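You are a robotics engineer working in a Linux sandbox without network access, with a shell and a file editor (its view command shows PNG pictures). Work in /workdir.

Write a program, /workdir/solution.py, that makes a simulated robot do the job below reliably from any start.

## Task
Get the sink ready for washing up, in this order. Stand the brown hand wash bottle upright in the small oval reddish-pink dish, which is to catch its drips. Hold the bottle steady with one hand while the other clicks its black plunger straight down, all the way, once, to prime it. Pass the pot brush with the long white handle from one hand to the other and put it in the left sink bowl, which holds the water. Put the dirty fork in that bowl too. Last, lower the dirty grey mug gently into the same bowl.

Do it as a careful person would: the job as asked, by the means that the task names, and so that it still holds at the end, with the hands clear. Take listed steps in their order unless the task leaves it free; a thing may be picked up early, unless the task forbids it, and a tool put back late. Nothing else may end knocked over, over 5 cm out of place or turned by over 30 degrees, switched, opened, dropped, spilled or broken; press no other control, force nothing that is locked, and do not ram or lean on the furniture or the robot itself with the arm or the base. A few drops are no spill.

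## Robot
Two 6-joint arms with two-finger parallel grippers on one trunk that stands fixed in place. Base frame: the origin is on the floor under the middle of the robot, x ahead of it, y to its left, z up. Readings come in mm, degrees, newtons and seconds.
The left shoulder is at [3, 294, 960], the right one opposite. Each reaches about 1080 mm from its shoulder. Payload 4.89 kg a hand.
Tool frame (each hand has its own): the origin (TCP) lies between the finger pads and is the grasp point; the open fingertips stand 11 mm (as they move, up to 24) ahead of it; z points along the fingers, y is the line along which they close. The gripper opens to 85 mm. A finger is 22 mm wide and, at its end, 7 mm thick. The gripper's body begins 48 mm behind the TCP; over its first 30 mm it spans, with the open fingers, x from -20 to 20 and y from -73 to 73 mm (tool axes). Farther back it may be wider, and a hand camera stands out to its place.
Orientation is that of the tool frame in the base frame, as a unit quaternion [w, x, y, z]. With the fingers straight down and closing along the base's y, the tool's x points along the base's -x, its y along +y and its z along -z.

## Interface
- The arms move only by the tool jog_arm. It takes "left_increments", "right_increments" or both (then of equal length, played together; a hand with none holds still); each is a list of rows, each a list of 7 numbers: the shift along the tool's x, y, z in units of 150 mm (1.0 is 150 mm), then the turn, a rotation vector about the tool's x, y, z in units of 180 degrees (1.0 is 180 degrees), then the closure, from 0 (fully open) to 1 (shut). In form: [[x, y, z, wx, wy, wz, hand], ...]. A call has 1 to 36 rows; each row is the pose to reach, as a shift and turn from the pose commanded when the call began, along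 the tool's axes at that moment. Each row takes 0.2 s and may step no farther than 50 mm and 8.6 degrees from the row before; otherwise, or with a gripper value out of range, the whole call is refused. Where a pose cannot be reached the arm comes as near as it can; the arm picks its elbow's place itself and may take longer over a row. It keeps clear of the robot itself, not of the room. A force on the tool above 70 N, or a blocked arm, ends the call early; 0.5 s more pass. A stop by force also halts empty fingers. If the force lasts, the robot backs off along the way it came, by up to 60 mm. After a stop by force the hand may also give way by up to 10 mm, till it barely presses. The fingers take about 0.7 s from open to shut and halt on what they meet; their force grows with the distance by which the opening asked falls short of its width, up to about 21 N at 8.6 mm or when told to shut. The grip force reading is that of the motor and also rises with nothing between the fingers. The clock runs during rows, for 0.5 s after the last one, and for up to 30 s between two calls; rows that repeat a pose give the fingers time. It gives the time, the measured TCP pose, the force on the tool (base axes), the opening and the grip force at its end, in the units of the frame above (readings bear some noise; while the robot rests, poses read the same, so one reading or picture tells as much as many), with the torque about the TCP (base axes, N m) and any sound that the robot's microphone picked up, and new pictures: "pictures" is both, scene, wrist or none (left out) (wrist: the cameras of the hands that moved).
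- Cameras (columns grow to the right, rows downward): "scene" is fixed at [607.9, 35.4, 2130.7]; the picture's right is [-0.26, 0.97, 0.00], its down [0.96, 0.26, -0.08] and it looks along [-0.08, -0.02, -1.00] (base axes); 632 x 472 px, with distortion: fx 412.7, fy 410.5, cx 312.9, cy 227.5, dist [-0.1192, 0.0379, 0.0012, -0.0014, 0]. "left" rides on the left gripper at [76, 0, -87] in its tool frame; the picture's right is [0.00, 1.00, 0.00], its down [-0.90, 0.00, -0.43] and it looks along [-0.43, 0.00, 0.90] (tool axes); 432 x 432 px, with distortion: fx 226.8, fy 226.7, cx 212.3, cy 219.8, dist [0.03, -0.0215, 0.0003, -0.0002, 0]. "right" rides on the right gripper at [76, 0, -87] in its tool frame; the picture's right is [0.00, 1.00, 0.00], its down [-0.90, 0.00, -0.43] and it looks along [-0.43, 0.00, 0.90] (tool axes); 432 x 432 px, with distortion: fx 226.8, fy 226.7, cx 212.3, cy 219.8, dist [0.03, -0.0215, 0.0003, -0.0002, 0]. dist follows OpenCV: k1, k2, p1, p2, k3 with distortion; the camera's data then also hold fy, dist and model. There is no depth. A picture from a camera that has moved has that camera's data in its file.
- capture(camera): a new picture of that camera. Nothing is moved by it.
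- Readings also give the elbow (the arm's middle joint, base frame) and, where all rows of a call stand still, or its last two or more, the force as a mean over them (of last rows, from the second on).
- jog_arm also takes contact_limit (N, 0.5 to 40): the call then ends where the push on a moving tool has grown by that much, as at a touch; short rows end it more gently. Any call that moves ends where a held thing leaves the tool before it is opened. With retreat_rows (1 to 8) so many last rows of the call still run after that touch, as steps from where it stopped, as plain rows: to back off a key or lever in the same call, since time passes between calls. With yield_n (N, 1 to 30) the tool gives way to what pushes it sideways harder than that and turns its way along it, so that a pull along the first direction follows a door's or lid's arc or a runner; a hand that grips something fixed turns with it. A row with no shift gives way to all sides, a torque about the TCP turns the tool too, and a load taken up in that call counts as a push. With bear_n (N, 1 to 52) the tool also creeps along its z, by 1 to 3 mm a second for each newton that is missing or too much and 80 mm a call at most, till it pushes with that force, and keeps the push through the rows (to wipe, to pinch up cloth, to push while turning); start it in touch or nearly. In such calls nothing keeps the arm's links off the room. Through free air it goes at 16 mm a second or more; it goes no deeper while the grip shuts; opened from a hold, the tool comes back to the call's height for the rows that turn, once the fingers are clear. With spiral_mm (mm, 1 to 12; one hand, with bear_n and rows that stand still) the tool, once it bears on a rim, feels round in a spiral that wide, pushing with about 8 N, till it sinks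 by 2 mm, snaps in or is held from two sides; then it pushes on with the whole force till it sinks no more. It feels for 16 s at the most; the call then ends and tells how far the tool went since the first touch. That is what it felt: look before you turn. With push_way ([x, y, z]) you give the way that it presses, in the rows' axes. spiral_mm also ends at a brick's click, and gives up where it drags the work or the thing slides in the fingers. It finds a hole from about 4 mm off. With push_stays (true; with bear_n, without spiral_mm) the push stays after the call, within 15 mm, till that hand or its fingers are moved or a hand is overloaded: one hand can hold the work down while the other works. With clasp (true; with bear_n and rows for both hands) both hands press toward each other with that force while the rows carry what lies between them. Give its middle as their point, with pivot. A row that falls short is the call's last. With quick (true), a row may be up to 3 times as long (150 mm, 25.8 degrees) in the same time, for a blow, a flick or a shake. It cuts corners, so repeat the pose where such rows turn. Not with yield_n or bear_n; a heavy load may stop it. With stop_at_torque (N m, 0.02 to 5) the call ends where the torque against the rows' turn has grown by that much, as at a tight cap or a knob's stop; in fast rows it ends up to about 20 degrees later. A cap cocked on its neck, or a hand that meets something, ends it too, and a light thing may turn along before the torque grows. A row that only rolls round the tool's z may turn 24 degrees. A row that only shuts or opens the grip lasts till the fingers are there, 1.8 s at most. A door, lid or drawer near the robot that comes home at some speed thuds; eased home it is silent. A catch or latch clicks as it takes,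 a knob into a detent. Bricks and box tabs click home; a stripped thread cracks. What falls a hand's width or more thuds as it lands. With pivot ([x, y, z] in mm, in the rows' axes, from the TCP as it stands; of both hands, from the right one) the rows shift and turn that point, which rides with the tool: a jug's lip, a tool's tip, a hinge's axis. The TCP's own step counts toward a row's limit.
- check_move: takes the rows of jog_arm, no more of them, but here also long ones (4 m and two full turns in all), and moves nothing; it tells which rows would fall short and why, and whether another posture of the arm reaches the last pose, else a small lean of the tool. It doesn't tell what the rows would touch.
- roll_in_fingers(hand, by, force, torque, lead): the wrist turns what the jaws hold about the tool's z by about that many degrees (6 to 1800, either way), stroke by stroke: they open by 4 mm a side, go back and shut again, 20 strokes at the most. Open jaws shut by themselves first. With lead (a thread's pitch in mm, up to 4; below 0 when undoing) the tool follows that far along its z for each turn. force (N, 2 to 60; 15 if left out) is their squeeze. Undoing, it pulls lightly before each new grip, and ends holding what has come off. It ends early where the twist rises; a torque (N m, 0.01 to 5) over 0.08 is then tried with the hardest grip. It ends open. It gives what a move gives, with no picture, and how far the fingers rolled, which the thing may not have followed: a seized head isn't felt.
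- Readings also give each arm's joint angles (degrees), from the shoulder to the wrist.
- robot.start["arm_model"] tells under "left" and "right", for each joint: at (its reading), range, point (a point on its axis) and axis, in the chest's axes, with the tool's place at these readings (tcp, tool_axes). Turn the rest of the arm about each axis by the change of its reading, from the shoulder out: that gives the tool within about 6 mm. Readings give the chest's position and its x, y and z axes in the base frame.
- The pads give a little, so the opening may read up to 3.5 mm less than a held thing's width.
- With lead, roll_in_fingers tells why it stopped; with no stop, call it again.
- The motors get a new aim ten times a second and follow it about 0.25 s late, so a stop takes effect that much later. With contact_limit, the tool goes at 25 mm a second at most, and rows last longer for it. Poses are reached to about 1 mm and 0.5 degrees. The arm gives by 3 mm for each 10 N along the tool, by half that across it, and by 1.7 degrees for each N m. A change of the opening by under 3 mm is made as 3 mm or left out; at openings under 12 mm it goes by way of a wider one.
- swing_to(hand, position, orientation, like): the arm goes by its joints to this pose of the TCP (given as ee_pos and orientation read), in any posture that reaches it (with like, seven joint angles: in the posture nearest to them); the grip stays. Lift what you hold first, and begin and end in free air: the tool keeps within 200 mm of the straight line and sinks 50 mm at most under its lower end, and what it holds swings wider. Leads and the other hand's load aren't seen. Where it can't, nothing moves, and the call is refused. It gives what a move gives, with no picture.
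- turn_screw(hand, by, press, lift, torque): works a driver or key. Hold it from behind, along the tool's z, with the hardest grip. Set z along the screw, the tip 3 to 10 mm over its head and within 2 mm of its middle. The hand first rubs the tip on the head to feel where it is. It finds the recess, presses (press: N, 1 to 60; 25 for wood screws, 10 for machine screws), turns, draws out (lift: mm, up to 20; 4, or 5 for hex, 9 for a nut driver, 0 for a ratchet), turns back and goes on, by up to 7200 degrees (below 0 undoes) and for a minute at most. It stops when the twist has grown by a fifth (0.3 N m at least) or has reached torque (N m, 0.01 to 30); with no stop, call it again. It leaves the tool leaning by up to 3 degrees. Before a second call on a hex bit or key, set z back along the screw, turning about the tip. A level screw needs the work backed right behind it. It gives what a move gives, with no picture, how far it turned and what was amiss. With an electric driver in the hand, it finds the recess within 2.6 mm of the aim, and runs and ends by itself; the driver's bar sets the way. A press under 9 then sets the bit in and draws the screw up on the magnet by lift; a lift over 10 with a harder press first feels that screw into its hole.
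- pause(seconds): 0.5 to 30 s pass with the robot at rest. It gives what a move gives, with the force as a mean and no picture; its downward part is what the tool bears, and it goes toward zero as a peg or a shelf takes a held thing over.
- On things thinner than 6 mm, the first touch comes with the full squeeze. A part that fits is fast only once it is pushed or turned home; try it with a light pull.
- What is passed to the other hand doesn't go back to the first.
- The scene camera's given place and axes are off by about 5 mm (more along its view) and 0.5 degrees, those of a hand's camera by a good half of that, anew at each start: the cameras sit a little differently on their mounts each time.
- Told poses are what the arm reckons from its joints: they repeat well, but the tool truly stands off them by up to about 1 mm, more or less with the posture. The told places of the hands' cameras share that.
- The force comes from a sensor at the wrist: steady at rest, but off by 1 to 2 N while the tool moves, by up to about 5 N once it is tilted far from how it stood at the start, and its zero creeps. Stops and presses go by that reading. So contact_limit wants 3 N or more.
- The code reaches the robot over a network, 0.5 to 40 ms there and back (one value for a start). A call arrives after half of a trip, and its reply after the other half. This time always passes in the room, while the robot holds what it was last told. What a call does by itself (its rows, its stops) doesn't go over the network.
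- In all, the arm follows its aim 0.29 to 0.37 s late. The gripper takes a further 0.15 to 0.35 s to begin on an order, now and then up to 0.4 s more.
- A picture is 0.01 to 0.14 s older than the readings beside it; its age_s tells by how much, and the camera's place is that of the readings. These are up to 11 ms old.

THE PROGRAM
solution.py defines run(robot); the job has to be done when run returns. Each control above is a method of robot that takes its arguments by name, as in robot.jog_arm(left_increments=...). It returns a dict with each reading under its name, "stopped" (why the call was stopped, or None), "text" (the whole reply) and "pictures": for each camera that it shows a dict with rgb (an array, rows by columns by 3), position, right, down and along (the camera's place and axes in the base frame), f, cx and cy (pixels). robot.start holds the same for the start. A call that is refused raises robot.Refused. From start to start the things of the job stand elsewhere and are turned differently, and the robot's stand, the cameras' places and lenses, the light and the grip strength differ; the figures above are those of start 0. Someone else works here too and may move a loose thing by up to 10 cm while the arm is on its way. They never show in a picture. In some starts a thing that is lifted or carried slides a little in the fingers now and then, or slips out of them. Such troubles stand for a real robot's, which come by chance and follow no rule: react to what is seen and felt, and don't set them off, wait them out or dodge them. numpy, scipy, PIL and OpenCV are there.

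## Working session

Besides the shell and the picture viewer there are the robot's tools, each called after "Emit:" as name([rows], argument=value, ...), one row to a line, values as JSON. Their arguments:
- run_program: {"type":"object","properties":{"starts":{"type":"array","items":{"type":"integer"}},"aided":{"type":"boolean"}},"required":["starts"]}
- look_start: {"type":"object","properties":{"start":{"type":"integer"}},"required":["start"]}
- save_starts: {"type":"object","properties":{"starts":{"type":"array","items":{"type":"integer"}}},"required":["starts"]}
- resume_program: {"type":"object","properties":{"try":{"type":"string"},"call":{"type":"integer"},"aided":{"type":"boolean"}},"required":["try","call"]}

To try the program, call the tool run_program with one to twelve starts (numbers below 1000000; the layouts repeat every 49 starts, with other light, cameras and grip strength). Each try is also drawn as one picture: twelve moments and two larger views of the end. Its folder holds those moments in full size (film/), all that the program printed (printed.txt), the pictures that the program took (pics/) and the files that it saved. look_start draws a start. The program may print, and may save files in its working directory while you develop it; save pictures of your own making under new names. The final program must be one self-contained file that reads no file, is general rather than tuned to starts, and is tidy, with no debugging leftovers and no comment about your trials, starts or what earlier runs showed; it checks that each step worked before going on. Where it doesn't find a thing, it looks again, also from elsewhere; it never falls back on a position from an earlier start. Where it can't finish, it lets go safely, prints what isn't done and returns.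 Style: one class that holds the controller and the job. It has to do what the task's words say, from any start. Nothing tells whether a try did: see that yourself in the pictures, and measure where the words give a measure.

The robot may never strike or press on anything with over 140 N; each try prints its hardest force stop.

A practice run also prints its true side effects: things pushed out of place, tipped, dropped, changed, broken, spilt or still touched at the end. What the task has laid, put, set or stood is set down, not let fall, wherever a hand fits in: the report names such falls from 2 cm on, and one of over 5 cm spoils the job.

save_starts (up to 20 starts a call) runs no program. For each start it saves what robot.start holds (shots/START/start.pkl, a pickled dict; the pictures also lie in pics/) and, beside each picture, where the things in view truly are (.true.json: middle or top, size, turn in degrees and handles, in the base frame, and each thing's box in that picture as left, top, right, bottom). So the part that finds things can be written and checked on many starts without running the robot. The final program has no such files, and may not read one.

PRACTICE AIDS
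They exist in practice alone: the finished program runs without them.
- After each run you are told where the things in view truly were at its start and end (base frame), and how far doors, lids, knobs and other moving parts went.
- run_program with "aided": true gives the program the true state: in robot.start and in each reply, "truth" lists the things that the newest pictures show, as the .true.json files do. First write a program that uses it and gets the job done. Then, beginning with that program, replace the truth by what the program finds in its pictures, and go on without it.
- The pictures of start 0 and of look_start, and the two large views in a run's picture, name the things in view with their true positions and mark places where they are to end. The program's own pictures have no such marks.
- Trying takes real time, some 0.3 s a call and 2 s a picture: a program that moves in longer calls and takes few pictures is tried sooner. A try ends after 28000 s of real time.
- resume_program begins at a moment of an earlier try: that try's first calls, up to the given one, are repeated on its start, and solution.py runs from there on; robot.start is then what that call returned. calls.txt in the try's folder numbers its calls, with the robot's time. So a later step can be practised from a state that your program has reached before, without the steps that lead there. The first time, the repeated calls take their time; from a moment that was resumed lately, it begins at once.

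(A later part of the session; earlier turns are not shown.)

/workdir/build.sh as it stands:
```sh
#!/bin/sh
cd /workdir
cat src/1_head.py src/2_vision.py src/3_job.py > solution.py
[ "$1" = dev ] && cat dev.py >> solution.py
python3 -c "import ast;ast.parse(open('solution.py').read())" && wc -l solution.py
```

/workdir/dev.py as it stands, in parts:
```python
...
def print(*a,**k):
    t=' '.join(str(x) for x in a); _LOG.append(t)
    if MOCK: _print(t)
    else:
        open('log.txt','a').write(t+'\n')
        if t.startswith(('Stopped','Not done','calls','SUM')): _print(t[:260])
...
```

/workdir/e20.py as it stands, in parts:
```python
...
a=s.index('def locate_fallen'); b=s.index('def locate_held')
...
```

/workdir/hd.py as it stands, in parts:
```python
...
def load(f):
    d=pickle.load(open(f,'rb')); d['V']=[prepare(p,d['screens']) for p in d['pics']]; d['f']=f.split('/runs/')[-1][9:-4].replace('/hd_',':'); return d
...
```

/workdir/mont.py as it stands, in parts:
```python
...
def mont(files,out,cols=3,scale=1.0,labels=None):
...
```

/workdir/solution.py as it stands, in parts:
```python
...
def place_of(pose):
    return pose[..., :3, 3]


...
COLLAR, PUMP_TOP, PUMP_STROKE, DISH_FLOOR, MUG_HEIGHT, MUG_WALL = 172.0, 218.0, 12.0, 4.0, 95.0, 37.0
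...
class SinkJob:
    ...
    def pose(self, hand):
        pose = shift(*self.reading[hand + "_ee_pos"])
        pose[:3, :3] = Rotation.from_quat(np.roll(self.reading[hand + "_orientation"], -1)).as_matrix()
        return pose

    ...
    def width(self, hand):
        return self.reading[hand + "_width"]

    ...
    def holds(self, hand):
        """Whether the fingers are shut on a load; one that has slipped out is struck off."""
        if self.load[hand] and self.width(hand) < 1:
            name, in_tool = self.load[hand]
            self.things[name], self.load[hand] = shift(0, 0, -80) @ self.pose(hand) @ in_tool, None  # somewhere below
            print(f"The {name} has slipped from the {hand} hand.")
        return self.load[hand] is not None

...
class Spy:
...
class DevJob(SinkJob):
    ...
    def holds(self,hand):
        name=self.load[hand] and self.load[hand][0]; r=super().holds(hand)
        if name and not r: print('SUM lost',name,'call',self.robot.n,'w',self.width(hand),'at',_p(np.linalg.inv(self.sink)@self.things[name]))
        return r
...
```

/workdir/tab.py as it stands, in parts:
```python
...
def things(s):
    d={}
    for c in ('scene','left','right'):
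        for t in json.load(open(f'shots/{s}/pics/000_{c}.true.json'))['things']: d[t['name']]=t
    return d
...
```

```bash
cd /workdir && ls runs | tail -30; ls runs/074* | head -40
```

```text
063_start191
064_start166
065_start191
066_start111
067_start116
068_start120
069_start130
070_start111
070_start116
070_start120
070_start130
070_start159
070_start166
070_start191
071_start120
072_start120
073_start2
073_start3
073_start4
073_start5
073_start6
073_start7
074_start11
074_start12
074_start13
074_start14
074_start15
074_start17
074_start8
074_start9
runs/074_start11:
calls.txt
film
film.png
hd_041.pkl
hd_045.pkl
hd_050.pkl
hd_103.pkl
hd_107.pkl
hd_112.pkl
lab_006_find_mug_left.pkl
lab_008_find_dish_left.pkl
lab_010_find_bottle_left.pkl
lab_013_find_fork_right.pkl
lab_016_find_dish_left.pkl
lab_018_find_bottle_left.pkl
lab_022_spot_bottle_right.pkl
lab_024_spot_bottle_right.pkl
lab_026_spot_bottle_right.pkl
lab_042_spot_dish_left.pkl
lab_046_spot_dish_left.pkl
lab_051_spot_dish_left.pkl
lab_058_fall_bottle_left.pkl
lab_061_fall_bottle_right.pkl
lab_064_fall_bottle_left.pkl
lab_067_fall_bottle_right.pkl
lab_070_fall_bottle_left.pkl
lab_073_fall_bottle_right.pkl
lab_076_fall_bottle_left.pkl
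lab_079_fall_bottle_right.pkl
lab_082_fall_bottle_left.pkl
lab_083_spot_dish_left.pkl
lab_085_find_dish_left.pkl
lab_086_find_dish_left.pkl
lab_088_fall_bottle_left.pkl
lab_091_fall_bottle_left.pkl
lab_093_fall_bottle_left.pkl
lab_095_fall_bottle_left.pkl
lab_104_spot_dish_right.pkl
lab_108_spot_dish_right.pkl
```

```bash
cd /workdir && grep -n "" runs/074_start12/log.txt | sed -n 25,85p | cut -c1-260
```

```text
25:#25 spot bottle right ok match 11.7 1.4s K[259.7 194.3  61.5] moved 1.3 159 err [-0.3  1.3  0. ] 169 tilt 0
26:   grip bottle right gaps 48 12 13 ahead -0 z[ 64.9  68.  -34.2] x[-23.6 -24.7 -94. ] q[  5.8  40.   82.1 186.6  52.4 -16.3] 0.3s
27:#26 t74.2 R play<play<set_fingers<grasp n2  p[ 746.8 -142.1 1201.1] F[-2.8 -2.5  0.3] M[0.21, -0.25, 0.0] w44.1 g0.1  
28:#27 t76.9 R play<play<travel<grasp n10  p[ 793.5 -113.8 1113.2] F[-3.2 -3.3  0.8] M[0.08, -0.04, 0.0] w44.1 g0.0  
29:#28 spot bottle right ok match 10.8 0.3s K[264.6 200.6  61.5] moved 8.0 0 err [-7.8  4.1  0. ] 169 tilt 0
30:#29 t80.9 R play<play<follow<line n15 {'contact_limit': 6} p[ 828.   -75.8 1097.6] F[-3.8 -3.4  1.3] M[0.03, -0.01, -0.07] w44.1 g0.1  
31:#30 spot bottle right ok match 12.0 0.3s K[259.6 195.3  61.5] moved 7.2 0 err [-1.3  1.   0. ] 169 tilt 0
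32:#31 t83.9 R play<play<follow<line n10 {'contact_limit': 6} p[ 848.3  -55.1 1083.9] F[-3.1 -3.2  0.8] M[0.09, -0.04, -0.04] w44.1 g0.1  
33:#32 spot bottle right ok match 10.2 0.3s K[256.5 192.8  61.5] moved 4.1 0 err [ 2.1 -1.3  0. ] 169 tilt 0
34:#33 t85.8 R play<play<set_fingers<pinch n2  p[ 848.3  -55.  1083.8] F[-3.4 -3.2  0.6] M[0.11, -0.08, -0.04] w26.1 g41.4  
35:#34 t87.2 R play<play<follow<line n4  p[ 848.8  -54.9 1097.4] F[-3.8 -3.2 -1.9] M[0.1, -0.07, -0.11] w26.1 g41.8  
36:#35 t89.1 R play<play<follow<line n6  p[ 816.1  -89.  1115. ] F[-3.1 -2.9 -1.4] M[0.07, 0.01, -0.07] w26.1 g42.2  
37:   berth bottle right K[-268.  309.  914.] yaw 22 tilt 0 cost 3.1 sep -43 armgap 39 q[ 61.  10. 131. 207. 123.  13.]
38:#36 t92.6 R play<play<travel<put_down n12  p[ 524.9 -121.3 1164.8] F[-3.8 -3.2 -1.3] M[0.08, -0.04, -0.05] w26.1 g41.9  
39:#37 t94.7 R play<play<travel<put_down n4  p[ 525.7 -121.4 1164.1] F[-3.3 -3.1 -1.9] M[0.05, -0.14, -0.05] w60.0 g0.1  
40:#38 t96.0 R play<play<travel<put_down n3  p[ 493.3 -149.5 1180.2] F[-3.1 -3.3 -1.9] M[0.08, -0.09, 0.01] w60.0 g0.0  
41:#39 t97.9 R play<play<travel<put_down n2  p[ 492.7 -150.1 1180.3] F[-3.9 -3.2  0.8] M[0.08, -0.07, -0.06] w24.0 g41.3  
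42:SUM DROP at K [ -90.  126. 1168.] call 39 w 24.0
43:#40 t99.6 R play<play<travel<put_down n5  p[ 425.3  -65.7 1172.1] F[-3.4 -3.6  0.5] M[0.16, -0.1, 0.12] w24.0 g41.9  
44:#41 t101.7 R play<play<travel<put_down n4  p[ 425.4  -65.6 1171.6] F[-3.1 -4.  -1.8] M[0.11, -0.09, 0.16] w60.3 g0.1  
45:#42 t102.9 R play<play<travel<put_down n3  p[ 391.2  -90.3 1187.2] F[-3.2 -2.8 -1.7] M[0.04, -0.09, 0.04] w60.3 g0.1  
46:#43 t104.8 R play<play<travel<put_down n2  p[ 391.6  -90.1 1188.1] F[-3.3 -3.4  0.4] M[0.12, -0.08, 0.1] w24.0 g42.1  
47:SUM DROP at K [-180.  205. 1170.] call 43 w 24.0
48:#44 t107.5 R play<play<travel<put_down n10  p[ 324.6   61.3 1160.4] F[-3.1 -4.2  0.5] M[0.14, -0.05, 0.32] w24.0 g41.6  
49:#45 t111.4 L play<play<travel<<genexpr> n16  p[ 296.6  189.9 1140.8] F[ 1.9 -1.8 -3.9] M[-0.19, 0.14, -0.11] w85.2 g0.2  
50:#47 HELD bottle change 29 mm 17 deg tilt 2 off-side 28 centre err [ 0.8 -2.4 -1.5] true tilt 3
51:#48 spot dish left ok match 11.2 0.2s K[-271.7  312.7   18.7] moved 5.4 0 err [ 0.2 -4.4  0. ] 180 tilt 0
52:#49 t114.3 R play<play<follow<line n7  p[ 320.1   63.8 1148.8] F[-3.9 -3.1  1.2] M[0.02, -0.01, -0.06] w24.0 g41.9  
53:#51 HELD bottle change 5 mm 6 deg tilt 2 off-side 39 centre err [ 0.7 -2.2 -1.8] true tilt 2
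54:#52 spot dish left ok match 11.5 0.2s K[-271.2  307.3   22.8] moved 5.4 4 err [1.6 0.9 0. ] -176 tilt 0
55:#53 t116.8 R play<play<follow<line n5  p[ 319.9   58.5 1134. ] F[-4.  -2.8  1.3] M[0.0, 0.01, -0.18] w24.0 g41.4  
56:#54 t119.5 R play<play<follow<line n12 {'contact_limit': 4.0} p[ 319.3   58.1 1112.8] F[-3.1 -2.6  1.7] M[0.03, -0.05, -0.11] w24.0 g41.6 stopped in row 11 (right hand): the force on the tool changed by as much as was asked; the commanded pose now lies on t
57:   lowered True [-0.1 -0.1 -0.9]
58:#56 HELD bottle change 0 mm 1 deg tilt 0 off-side 45 centre err [ 0.1 -1.9 -2. ] true tilt 2
59:#57 spot dish left ok match 10.9 0.2s K[-271.3  306.7   22.4] moved 0.6 0 err [1.9 1.4 0. ] -177 tilt 0
60:   sits True [-0.5  0.4  3. ] tilt 0.3
61:#58 t121.7 R play<play<set_fingers<duck n2  p[ 319.3   58.1 1112.3] F[-3.3 -2.9 -1.4] M[0.01, 0.0, -0.1] w33.6 g0.1  
62:#59 t122.9 R play<play<follow<line n8 {'contact_limit': 7} p[ 319.1   58.9 1112. ] F[-3.2 -3.3  2.3] M[0.02, 0.09, -0.01] w33.6 g0.5 stopped in row 3 (right hand): the force on the tool changed by as much as was asked; the commanded pose now lies on the row
63:#60 t124.4 R play<play<set_fingers<release n2  p[ 319.3   58.  1111.7] F[-3.4 -3.6 -0.9] M[0.02, -0.02, -0.05] w44.4 g0.0  
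64:#61 t126.9 R play<play<follow<line n9  p[ 264.7   -2.1 1135.7] F[-3.7 -2.9 -1.7] M[0.05, -0.08, -0.15] w44.4 g0.0  
65:#62 t132.4 R play<play<travel<park n23  p[ 328.6 -479.5 1281.6] F[0.  0.1 0.2] M[0.01, -0.01, 0.0] w44.4 g0.1  ['heard: thud, thud, thud']
66:#63 t134.3 L play<play<travel<<genexpr> n6  p[ 340.1  187.7 1197.1] F[ 3.3 -2.9 -3. ] M[0.02, 0.39, -0.32] w85.2 g0.0  
67:SUM #64 find bottle True up 0.8 fallen 5.5 true K[-244.  -26.   30.] tilt 91 seen tilt 87 err [170. 256. 758.]
68:#65 spot dish left ok match 15.6 0.2s K[-279.9  304.1   28.4] moved 8.9 6 err [-0.9 -3.5  0. ] -180 tilt 0
69:SUM stand False failures 0 call 65
70:#66 t142.3 L play<play<travel<<genexpr> n27  p[ 336.1  102.1 1117.4] F[ 1.5 -0.4 -0.5] M[0.04, 0.2, -0.03] w85.2 g0.1  
71:#67 spot dish left ok match 16.4 0.3s K[-278.5  300.7   29.5] moved 3.7 1 err [-0.5  0.2  0. ] -179 tilt 0
72:#68 t146.6 L play<play<travel<park n17  p[ 330.4  480.1 1279.2] F[0.2 0.4 0.3] M[-0.06, 0.0, 0.0] w85.2 g0.1  
73:#69 t151.2 R play<play<travel<<genexpr> n19  p[ 506.9 -241.5 1078.4] F[-1.2 -0.9  0.5] M[0.15, -0.15, -0.05] w44.4 g0.0  
74:#70 find bottle False up 1.0 fallen 2.9 true K[-244.  -26.   30.] tilt 91
75:#71 t157.6 R play<play<travel<park n19  p[ 330.2 -479.3 1280.2] F[0.2 0.1 0.1] M[0.01, 0.06, 0.01] w44.4 g0.1  
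76:#72 t163.0 L play<play<travel<<genexpr> n23  p[ 524.6 -137.5 1078. ] F[ 1.  -0.3 -1.2] M[0.01, 0.13, -0.02] w85.2 g0.0  
77:#73 find bottle False up 1.4 fallen -1.9 true K[-244.  -26.   30.] tilt 91
78:#74 t171.3 L play<play<travel<park n28  p[ 331.3  480.3 1280.4] F[0.2 0.5 0.2] M[-0.07, 0.02, -0.01] w85.2 g0.1  
79:#75 t175.2 R play<play<travel<<genexpr> n16  p[ 620.  -145.6 1078. ] F[ 1.4 -0.2  0.2] M[0.07, 0.16, -0.04] w44.4 g0.2  
80:#76 find bottle False up 1.2 fallen -0.1 true K[-244.  -26.   30.] tilt 91
81:#77 t181.0 R play<play<travel<park n16  p[ 330.  -481.6 1277.6] F[ 1.   0.7 -0.3] M[-0.08, 0.16, 0.01] w44.4 g0.1  
82:#78 t186.9 L play<play<travel<<genexpr> n25  p[ 588.2 -126.9 1080.9] F[ 1.2 -1.  -0.7] M[0.11, 0.14, -0.04] w85.2 g0.1  
83:   off by 3.3 mm 0.5 deg q [ 31.7  31.8  60.3  97.3  77.2 112.2] want [ 31.8  31.9  60.6  97.6  77.5 112.4]
84:#79 find bottle False up 2.9 fallen -1.3 true K[-244.  -26.   30.] tilt 91
85:#80 t194.8 L play<play<travel<park n26  p[ 327.8  478.  1281.2] F[0.2 0.8 0.5] M[-0.12, 0.02, 0.0] w85.2 g0.0  
```

```bash
cd /workdir && for s in 15 9 11; do echo == $s; grep -E "grip bottle|berth|DROP|HELD|sits|duck|release|lowered" runs/074_start$s/log.txt | head -16 | cut -c1-240; done
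```

```text
== 15
   grip bottle right gaps 40 17 8 ahead 0 z[ 52.9  77.7 -34.2] x[-19.2 -28.3 -94. ] q[ 15.6  48.9  65.7 179.1  52.7 -16.1] 0.3s
   berth bottle right K[-261.  406.  914.] yaw 30 tilt 0 cost 3.7 sep -43 armgap 34 q[ 62.  30. 100. 200.  97.   3.]
SUM DROP at K [-171.  175. 1282.] call 33 w 24.3
SUM DROP at K [-200.  191. 1271.] call 37 w 24.3
#41 HELD bottle change 31 mm 9 deg tilt 2 off-side 33 centre err [-0.4  0.1 -2.1] true tilt 3
#45 HELD bottle change 3 mm 1 deg tilt 1 off-side 38 centre err [ 0.6  1.3 -1.5] true tilt 1
   lowered True [-0.5 -0.5 -0.1]
#50 HELD bottle change 2 mm 1 deg tilt 1 off-side 38 centre err [ 1.1  0.7 -1.2] true tilt 2
   sits True [ 3.  -5.3  3.8] tilt 0.5
#52 t102.8 R play<play<set_fingers<duck n2  p[ 330.   304.2 1114.8] F[ 0.1 -2.  -1.7] M[-0.01, 0.09, 0.12] w32.6 g0.0  
#54 t105.5 R play<play<set_fingers<release n2  p[ 331.   304.5 1113.9] F[ 0.  -2.3 -2.1] M[0.09, 0.01, 0.11] w43.5 g0.1  
   grip bottle left gaps 82 12 28 ahead 4 z[ 48.9  22.3 -84.3] x[60.2 61.3 51.1] q[  -6.4  -39.   140.6  132.7   99.6 -146.6] 0.9s
   grip bottle left gaps 51 91 19 ahead 0 z[-65.3  67.6 -34.2] x[-23.8  24.6  94. ] q[ 20.6  12.6  94.3  38.9 113.8  -9.2] 0.9s
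== 9
   grip bottle right gaps 49 4 9 ahead 8 z[ 76.6  54.5 -34.2] x[-27.9 -19.8 -94. ] q[ 16.2  45.   73.  187.   72.   -6.8] 0.4s
   berth bottle right K[-258.  356.  914.] yaw 52 tilt 0 cost 5.1 sep -43 armgap 39 q[ 63.  21. 115. 205. 109.   7.]
SUM DROP at K [  52.  155. 1146.] call 33 w 24.4
SUM DROP at K [ -29.  144. 1172.] call 37 w 24.4
#41 HELD bottle change 33 mm 9 deg tilt 4 off-side 26 centre err [-3.1  6.6 -2.8] true tilt 8
#45 HELD bottle change 1 mm 1 deg tilt 0 off-side 25 centre err [-1.7  6.4 -1.6] true tilt 6
   lowered True [-0.1  0.4  4.4]
#51 HELD bottle change 1 mm 1 deg tilt 0 off-side 25 centre err [-0.6  6.5 -1.4] true tilt 5
   sits True [0.4 2.3 8.6] tilt 0.3
#53 t101.9 R play<play<set_fingers<duck n2  p[ 321.6  209.6 1120.6] F[-2.  -0.8  1.9] M[-0.02, 0.1, 0.06] w32.8 g0.1  
#55 t104.5 R play<play<set_fingers<release n2  p[ 321.8  209.3 1119.9] F[-1.6 -1.2 -0.8] M[-0.03, 0.15, 0.07] w44.1 g0.0  
   grip bottle right gaps 27 4 15 ahead 8 z[  9.2  70.4 -70.4] x[-98.   19.1   6.3] q[-31.7  40.   97.1 114.6  49.7 -27.6] 0.4s
   berth bottle right K[-257.  356.  914.] yaw -38 tilt 0 cost 9.7 sep -43 armgap 15 q[ 36.  31. 115. 230.  32.  -5.]
#133 HELD bottle change 26 mm 7 deg tilt 7 off-side 23 centre err [-0.2 -0.7 -2.3] true tilt 7
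#137 HELD bottle change 1 mm 3 deg tilt 0 off-side 23 centre err [-0.1 -1.  -2.5] true tilt 0
   lowered True [ 0.   0.3 -1.7]
== 11
   grip bottle right gaps 54 11 12 ahead 0 z[ 69.7  63.  -34.2] x[-25.4 -22.9 -94. ] q[ 23.4  53.3  57.7 180.   72.5  -6.6] 0.4s
   berth bottle right K[-286.  370.  914.] yaw -30 tilt 0 cost 3.4 sep -43 armgap 47 q[ 49.  32.  96. 187.  41. -24.]
SUM DROP at K [ -51.  131. 1280.] call 33 w 26.0
SUM DROP at K [-137.  180. 1264.] call 37 w 23.9
#41 HELD bottle change 33 mm 9 deg tilt 7 off-side 11 centre err [ 4.4  4.5 -1.7] true tilt 10
#45 HELD bottle change 4 mm 2 deg tilt 1 off-side 9 centre err [ 6.4  3.9 -1.6] true tilt 5
   lowered True [ 0.3 -0.   2.2]
#50 HELD bottle change 3 mm 4 deg tilt 0 off-side 10 centre err [ 4.5  3.5 -1.3] true tilt 4
   sits True [-4.3  0.1  6.7] tilt 0.5
#52 t98.0 R play<play<set_fingers<duck n2  p[ 298.6  324.9 1115.9] F[-3.4  1.9 -0.5] M[-0.3, -0.32, -0.46] w32.9 g0.2  
#54 t100.8 R play<play<set_fingers<release n2  p[ 298.   324.5 1111.1] F[-3.1  2.4 -1.3] M[-0.22, -0.28, -0.41] w44.1 g0.0  
   grip bottle left gaps 46 13 33 ahead 4 z[  3.6  21.4 -97.6] x[ 46.3 -86.9 -17.3] q[ 30.9  51.7  67.1 114.3 101.7 148.7] 0.5s
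   berth bottle left K[-287.  366.  914.] yaw 30 tilt 0 cost 3.6 sep -43 armgap 41 q[-24.   1. 110.  38.  77.   4.]
#103 HELD bottle change 11 mm 9 deg tilt 5 off-side 24 centre err [ 0.5  0.8 -0.9] true tilt 4
#107 HELD bottle change 4 mm 6 deg tilt 1 off-side 23 centre err [-0.2 -0.9 -1.3] true tilt 1
   lowered True [ 0.7 -0.1 -1.3]
```

```bash
cd /workdir && ls runs/074_start12/pics | grep -E "^0(4[5-9]|5[0-9]|6[0-4])" | grep png; cat mont.py; cat bv.py
```

```text
061_left.png
062_right.png
063_left.png
import sys,cv2,numpy as np
def mont(files,out,cols=3,scale=1.0,labels=None):
    ims=[cv2.imread(f) if isinstance(f,str) else f for f in files]
    ims=[cv2.resize(i,None,fx=scale,fy=scale,interpolation=cv2.INTER_AREA if scale<1 else cv2.INTER_CUBIC) for i in ims]
    h=max(i.shape[0] for i in ims); w=max(i.shape[1] for i in ims)
    rows=(len(ims)+cols-1)//cols
    M=np.zeros((rows*h,cols*w,3),np.uint8)
    for k,i in enumerate(ims):
        y,x=k//cols*h,k%cols*w
        M[y:y+i.shape[0],x:x+i.shape[1]]=i
        l=labels[k] if labels else (files[k][-28:] if isinstance(files[k],str) else str(k))
        cv2.putText(M,str(l),(x+4,y+14),0,0.45,(0,255,255),1)
    cv2.imwrite(out,M)
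if __name__=='__main__':
    mont(sys.argv[4:],sys.argv[1],int(sys.argv[2]),float(sys.argv[3]))
import sys,glob,json,os,cv2,numpy as np
from mont import mont
# first picture of the watcher at the dish, for each try
run=sys.argv[1]; ims=[];labs=[]
for d in sorted(glob.glob(f'runs/{run}_start*')):
    calls=[l.split() for l in open(d+'/calls.txt')]
    pics=sorted(f for f in os.listdir(d+'/pics') if f.endswith('.png') and not f.startswith('000'))
    caps=[i for i,c in enumerate(calls) if c[-1]=='capture']
    # first capture preceded by >=5 jogs after call 15
    k=next(j for j in range(1,len(caps)) if caps[j]>15 and caps[j]-caps[j-1]>5)
    im=cv2.imread(d+'/pics/'+pics[k])[80:400,100:320]
    ims.append(im);labs.append(d[-3:]+' '+pics[k][:-4])
mont(ims,'v/m.png',6,1.3,labs)
```

```bash
cd /workdir && ls runs/074_start12/pics | grep png | tr '\n' ' '; cat > hp.py <<'E'
import sys,pickle,cv2,numpy as np
from mont import mont
ims=[];labs=[]
for f in sys.argv[1:]:
    d=pickle.load(open(f,'rb'))
    for p in d['pics']:
        ims.append(cv2.cvtColor(np.ascontiguousarray(p['rgb']),cv2.COLOR_RGB2BGR)); labs.append(f[5:])
    B=np.linalg.inv(d['found']); np.set_printoptions(precision=2,suppress=True); print(f,d['hand'],'tool in bottle frame p',B[:3,3],'z',B[:3,2],'y',B[:3,1])
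mont(ims,'v/a.png',4,1.0,labs)
E
python3 hp.py runs/074_start12/hd_056.pkl runs/074_start15/hd_050.pkl runs/074_start9/hd_051.pkl runs/074_start11/hd_050.pkl
```

```text
000_left.png 000_right.png 000_scene.png 001_left.png 002_right.png 003_scene.png 007_left.png 009_left.png 013_right.png 016_right.png 021_left.png 025_right.png 029_left.png 033_right.png 037_right.png 040_right.png 042_right.png 061_left.png 062_right.png 063_left.png 065_left.png 066_right.png 067_left.png 071_left.png 072_right.png 073_left.png 082_left.png 083_left.png 086_left.png 090_right.png 094_left.png 098_right.png 102_left.png 106_right.png 110_left.png 113_right.png 117_left.png 121_right.png 125_left.png 128_right.png 132_left.png 134_left.png 138_right.png 140_right.png 144_left.png 148_right.png 151_left.png 155_right.png 158_left.png 161_left.png 164_right.png 168_right.png 171_right.png 175_left.png 178_right.png 182_left.png 185_right.png 189_left.png 192_right.png 195_left.png 199_left.png 202_right.png 206_left.png runs/074_start12/hd_056.pkl right tool in bottle frame p [  2.13  -1.14 199.75] z [ 0.95  0.12 -0.29] y [-0.14  0.99 -0.03]
runs/074_start15/hd_050.pkl right tool in bottle frame p [  1.99  -2.03 201.57] z [-0.66  0.67 -0.34] y [-0.71 -0.71 -0.02]
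runs/074_start9/hd_051.pkl right tool in bottle frame p [ -4.14   5.82 202.01] z [ 0.92 -0.28 -0.28] y [0.3  0.95 0.04]
runs/074_start11/hd_050.pkl right tool in bottle frame p [  1.41  -0.14 199.53] z [ 0.7   0.68 -0.22] y [-0.7   0.71 -0.02]
```

View /workdir/v/a.png

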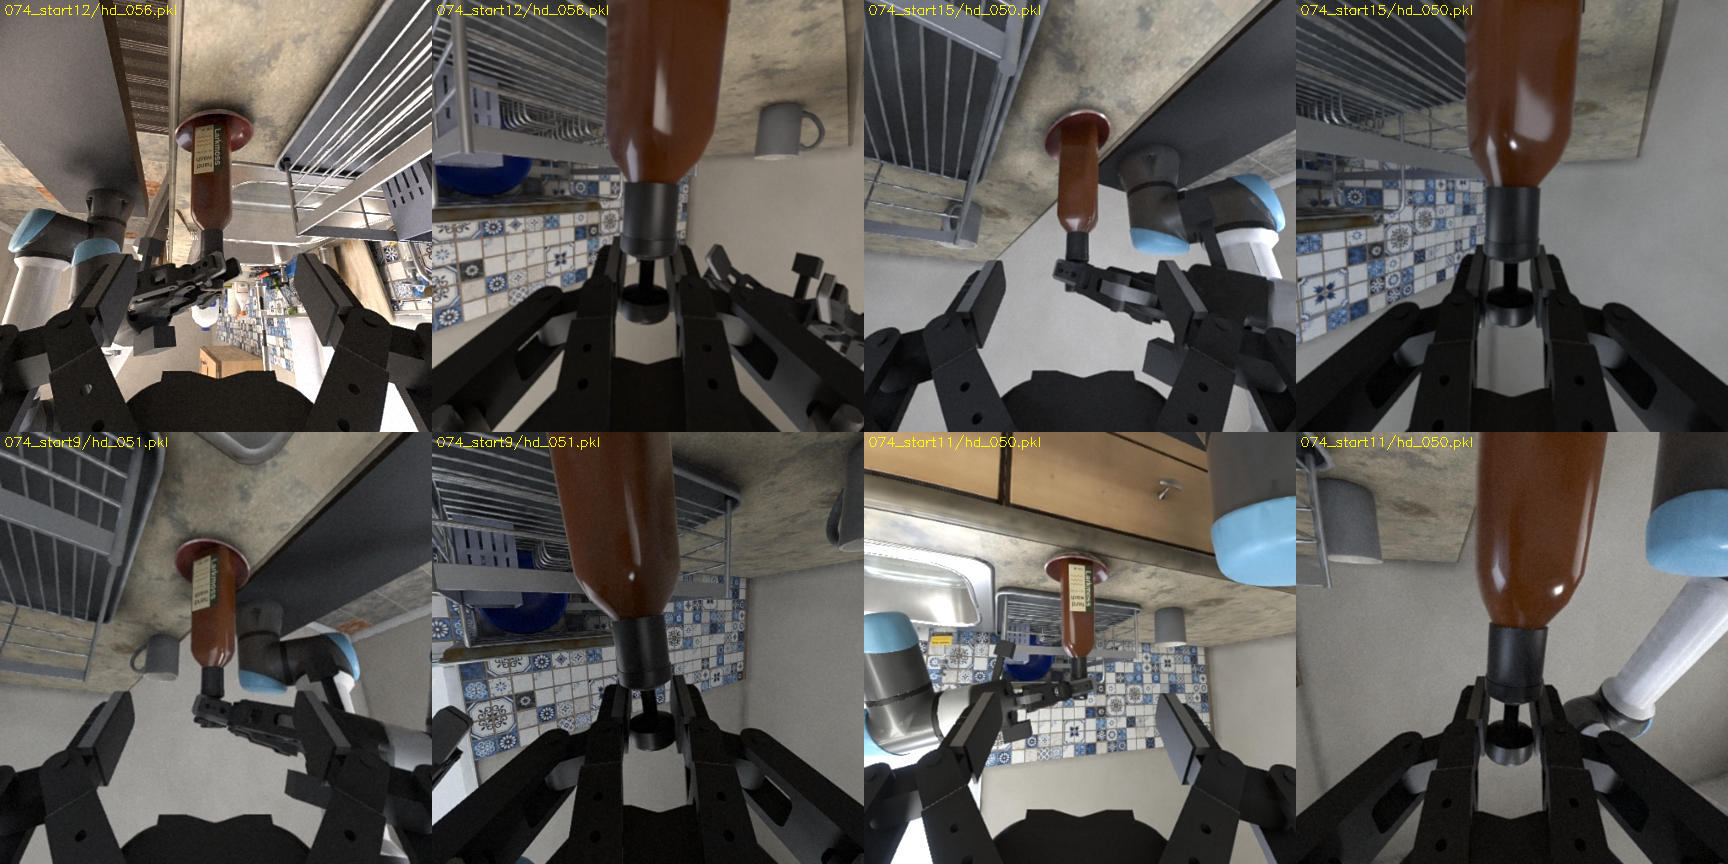

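```bash
cd /workdir && cat > scen12.py <<'E'


# ======================= SCENARIO: the bottle slides down between loosened fingers during its carry =======================
class SlideJob(DevJob):
    drops=1
    def play(self,hand,poses,**o):
        st=[]; fr=_sys._getframe(1)
        while fr: st.append(fr.f_code.co_name); fr=fr.f_back
        if self.drops and self.load[hand] and st[:2]==['travel','put_down'] and len(poses)>8:
            self.drops-=1; i=self.dice.integers(3,len(poses)-3); super().play(hand,poses[:i])
            self.opening[hand]=29.; T=self.pose(hand); super().play(hand,np.array([T,T,T])); w=self.width(hand)
            self.opening[hand]=0.; super().play(hand,np.array([T,T,T]))
            print('SUM SLIDE call',self.robot.n,'w',w,self.width(hand),'hold z',np.linalg.inv(self.load[hand][1])[:3,2]*100)
            return self.holds(hand) and super().play(hand,poses[i:],**o)
        return super().play(hand,poses,**o)
    def duck(self,hand):
        z=self.pose(hand)[2,3]; super().duck(hand); print(f'SUM duck slid {place_of(self.pose(hand)-self.things["bottle"])[2]-COLLAR+z-self.pose(hand)[2,3]:.0f} went {z-self.pose(hand)[2,3]:.0f}')
    def stand_bottle(self):
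        r=super().stand_bottle(); print('SUM stand',r,'failures',self.failures,'call',self.robot.n); return r
    def move_brush(self): raise SystemExit
def run(robot):
    j=SlideJob(Spy(robot)); j.dice=np.random.default_rng(int(robot.start['pictures']['left']['rgb'].sum()))
    try: j.run()
    except SystemExit: pass
E
./build.sh dev && cat scen12.py >> solution.py
```

```text
1711 solution.py
```

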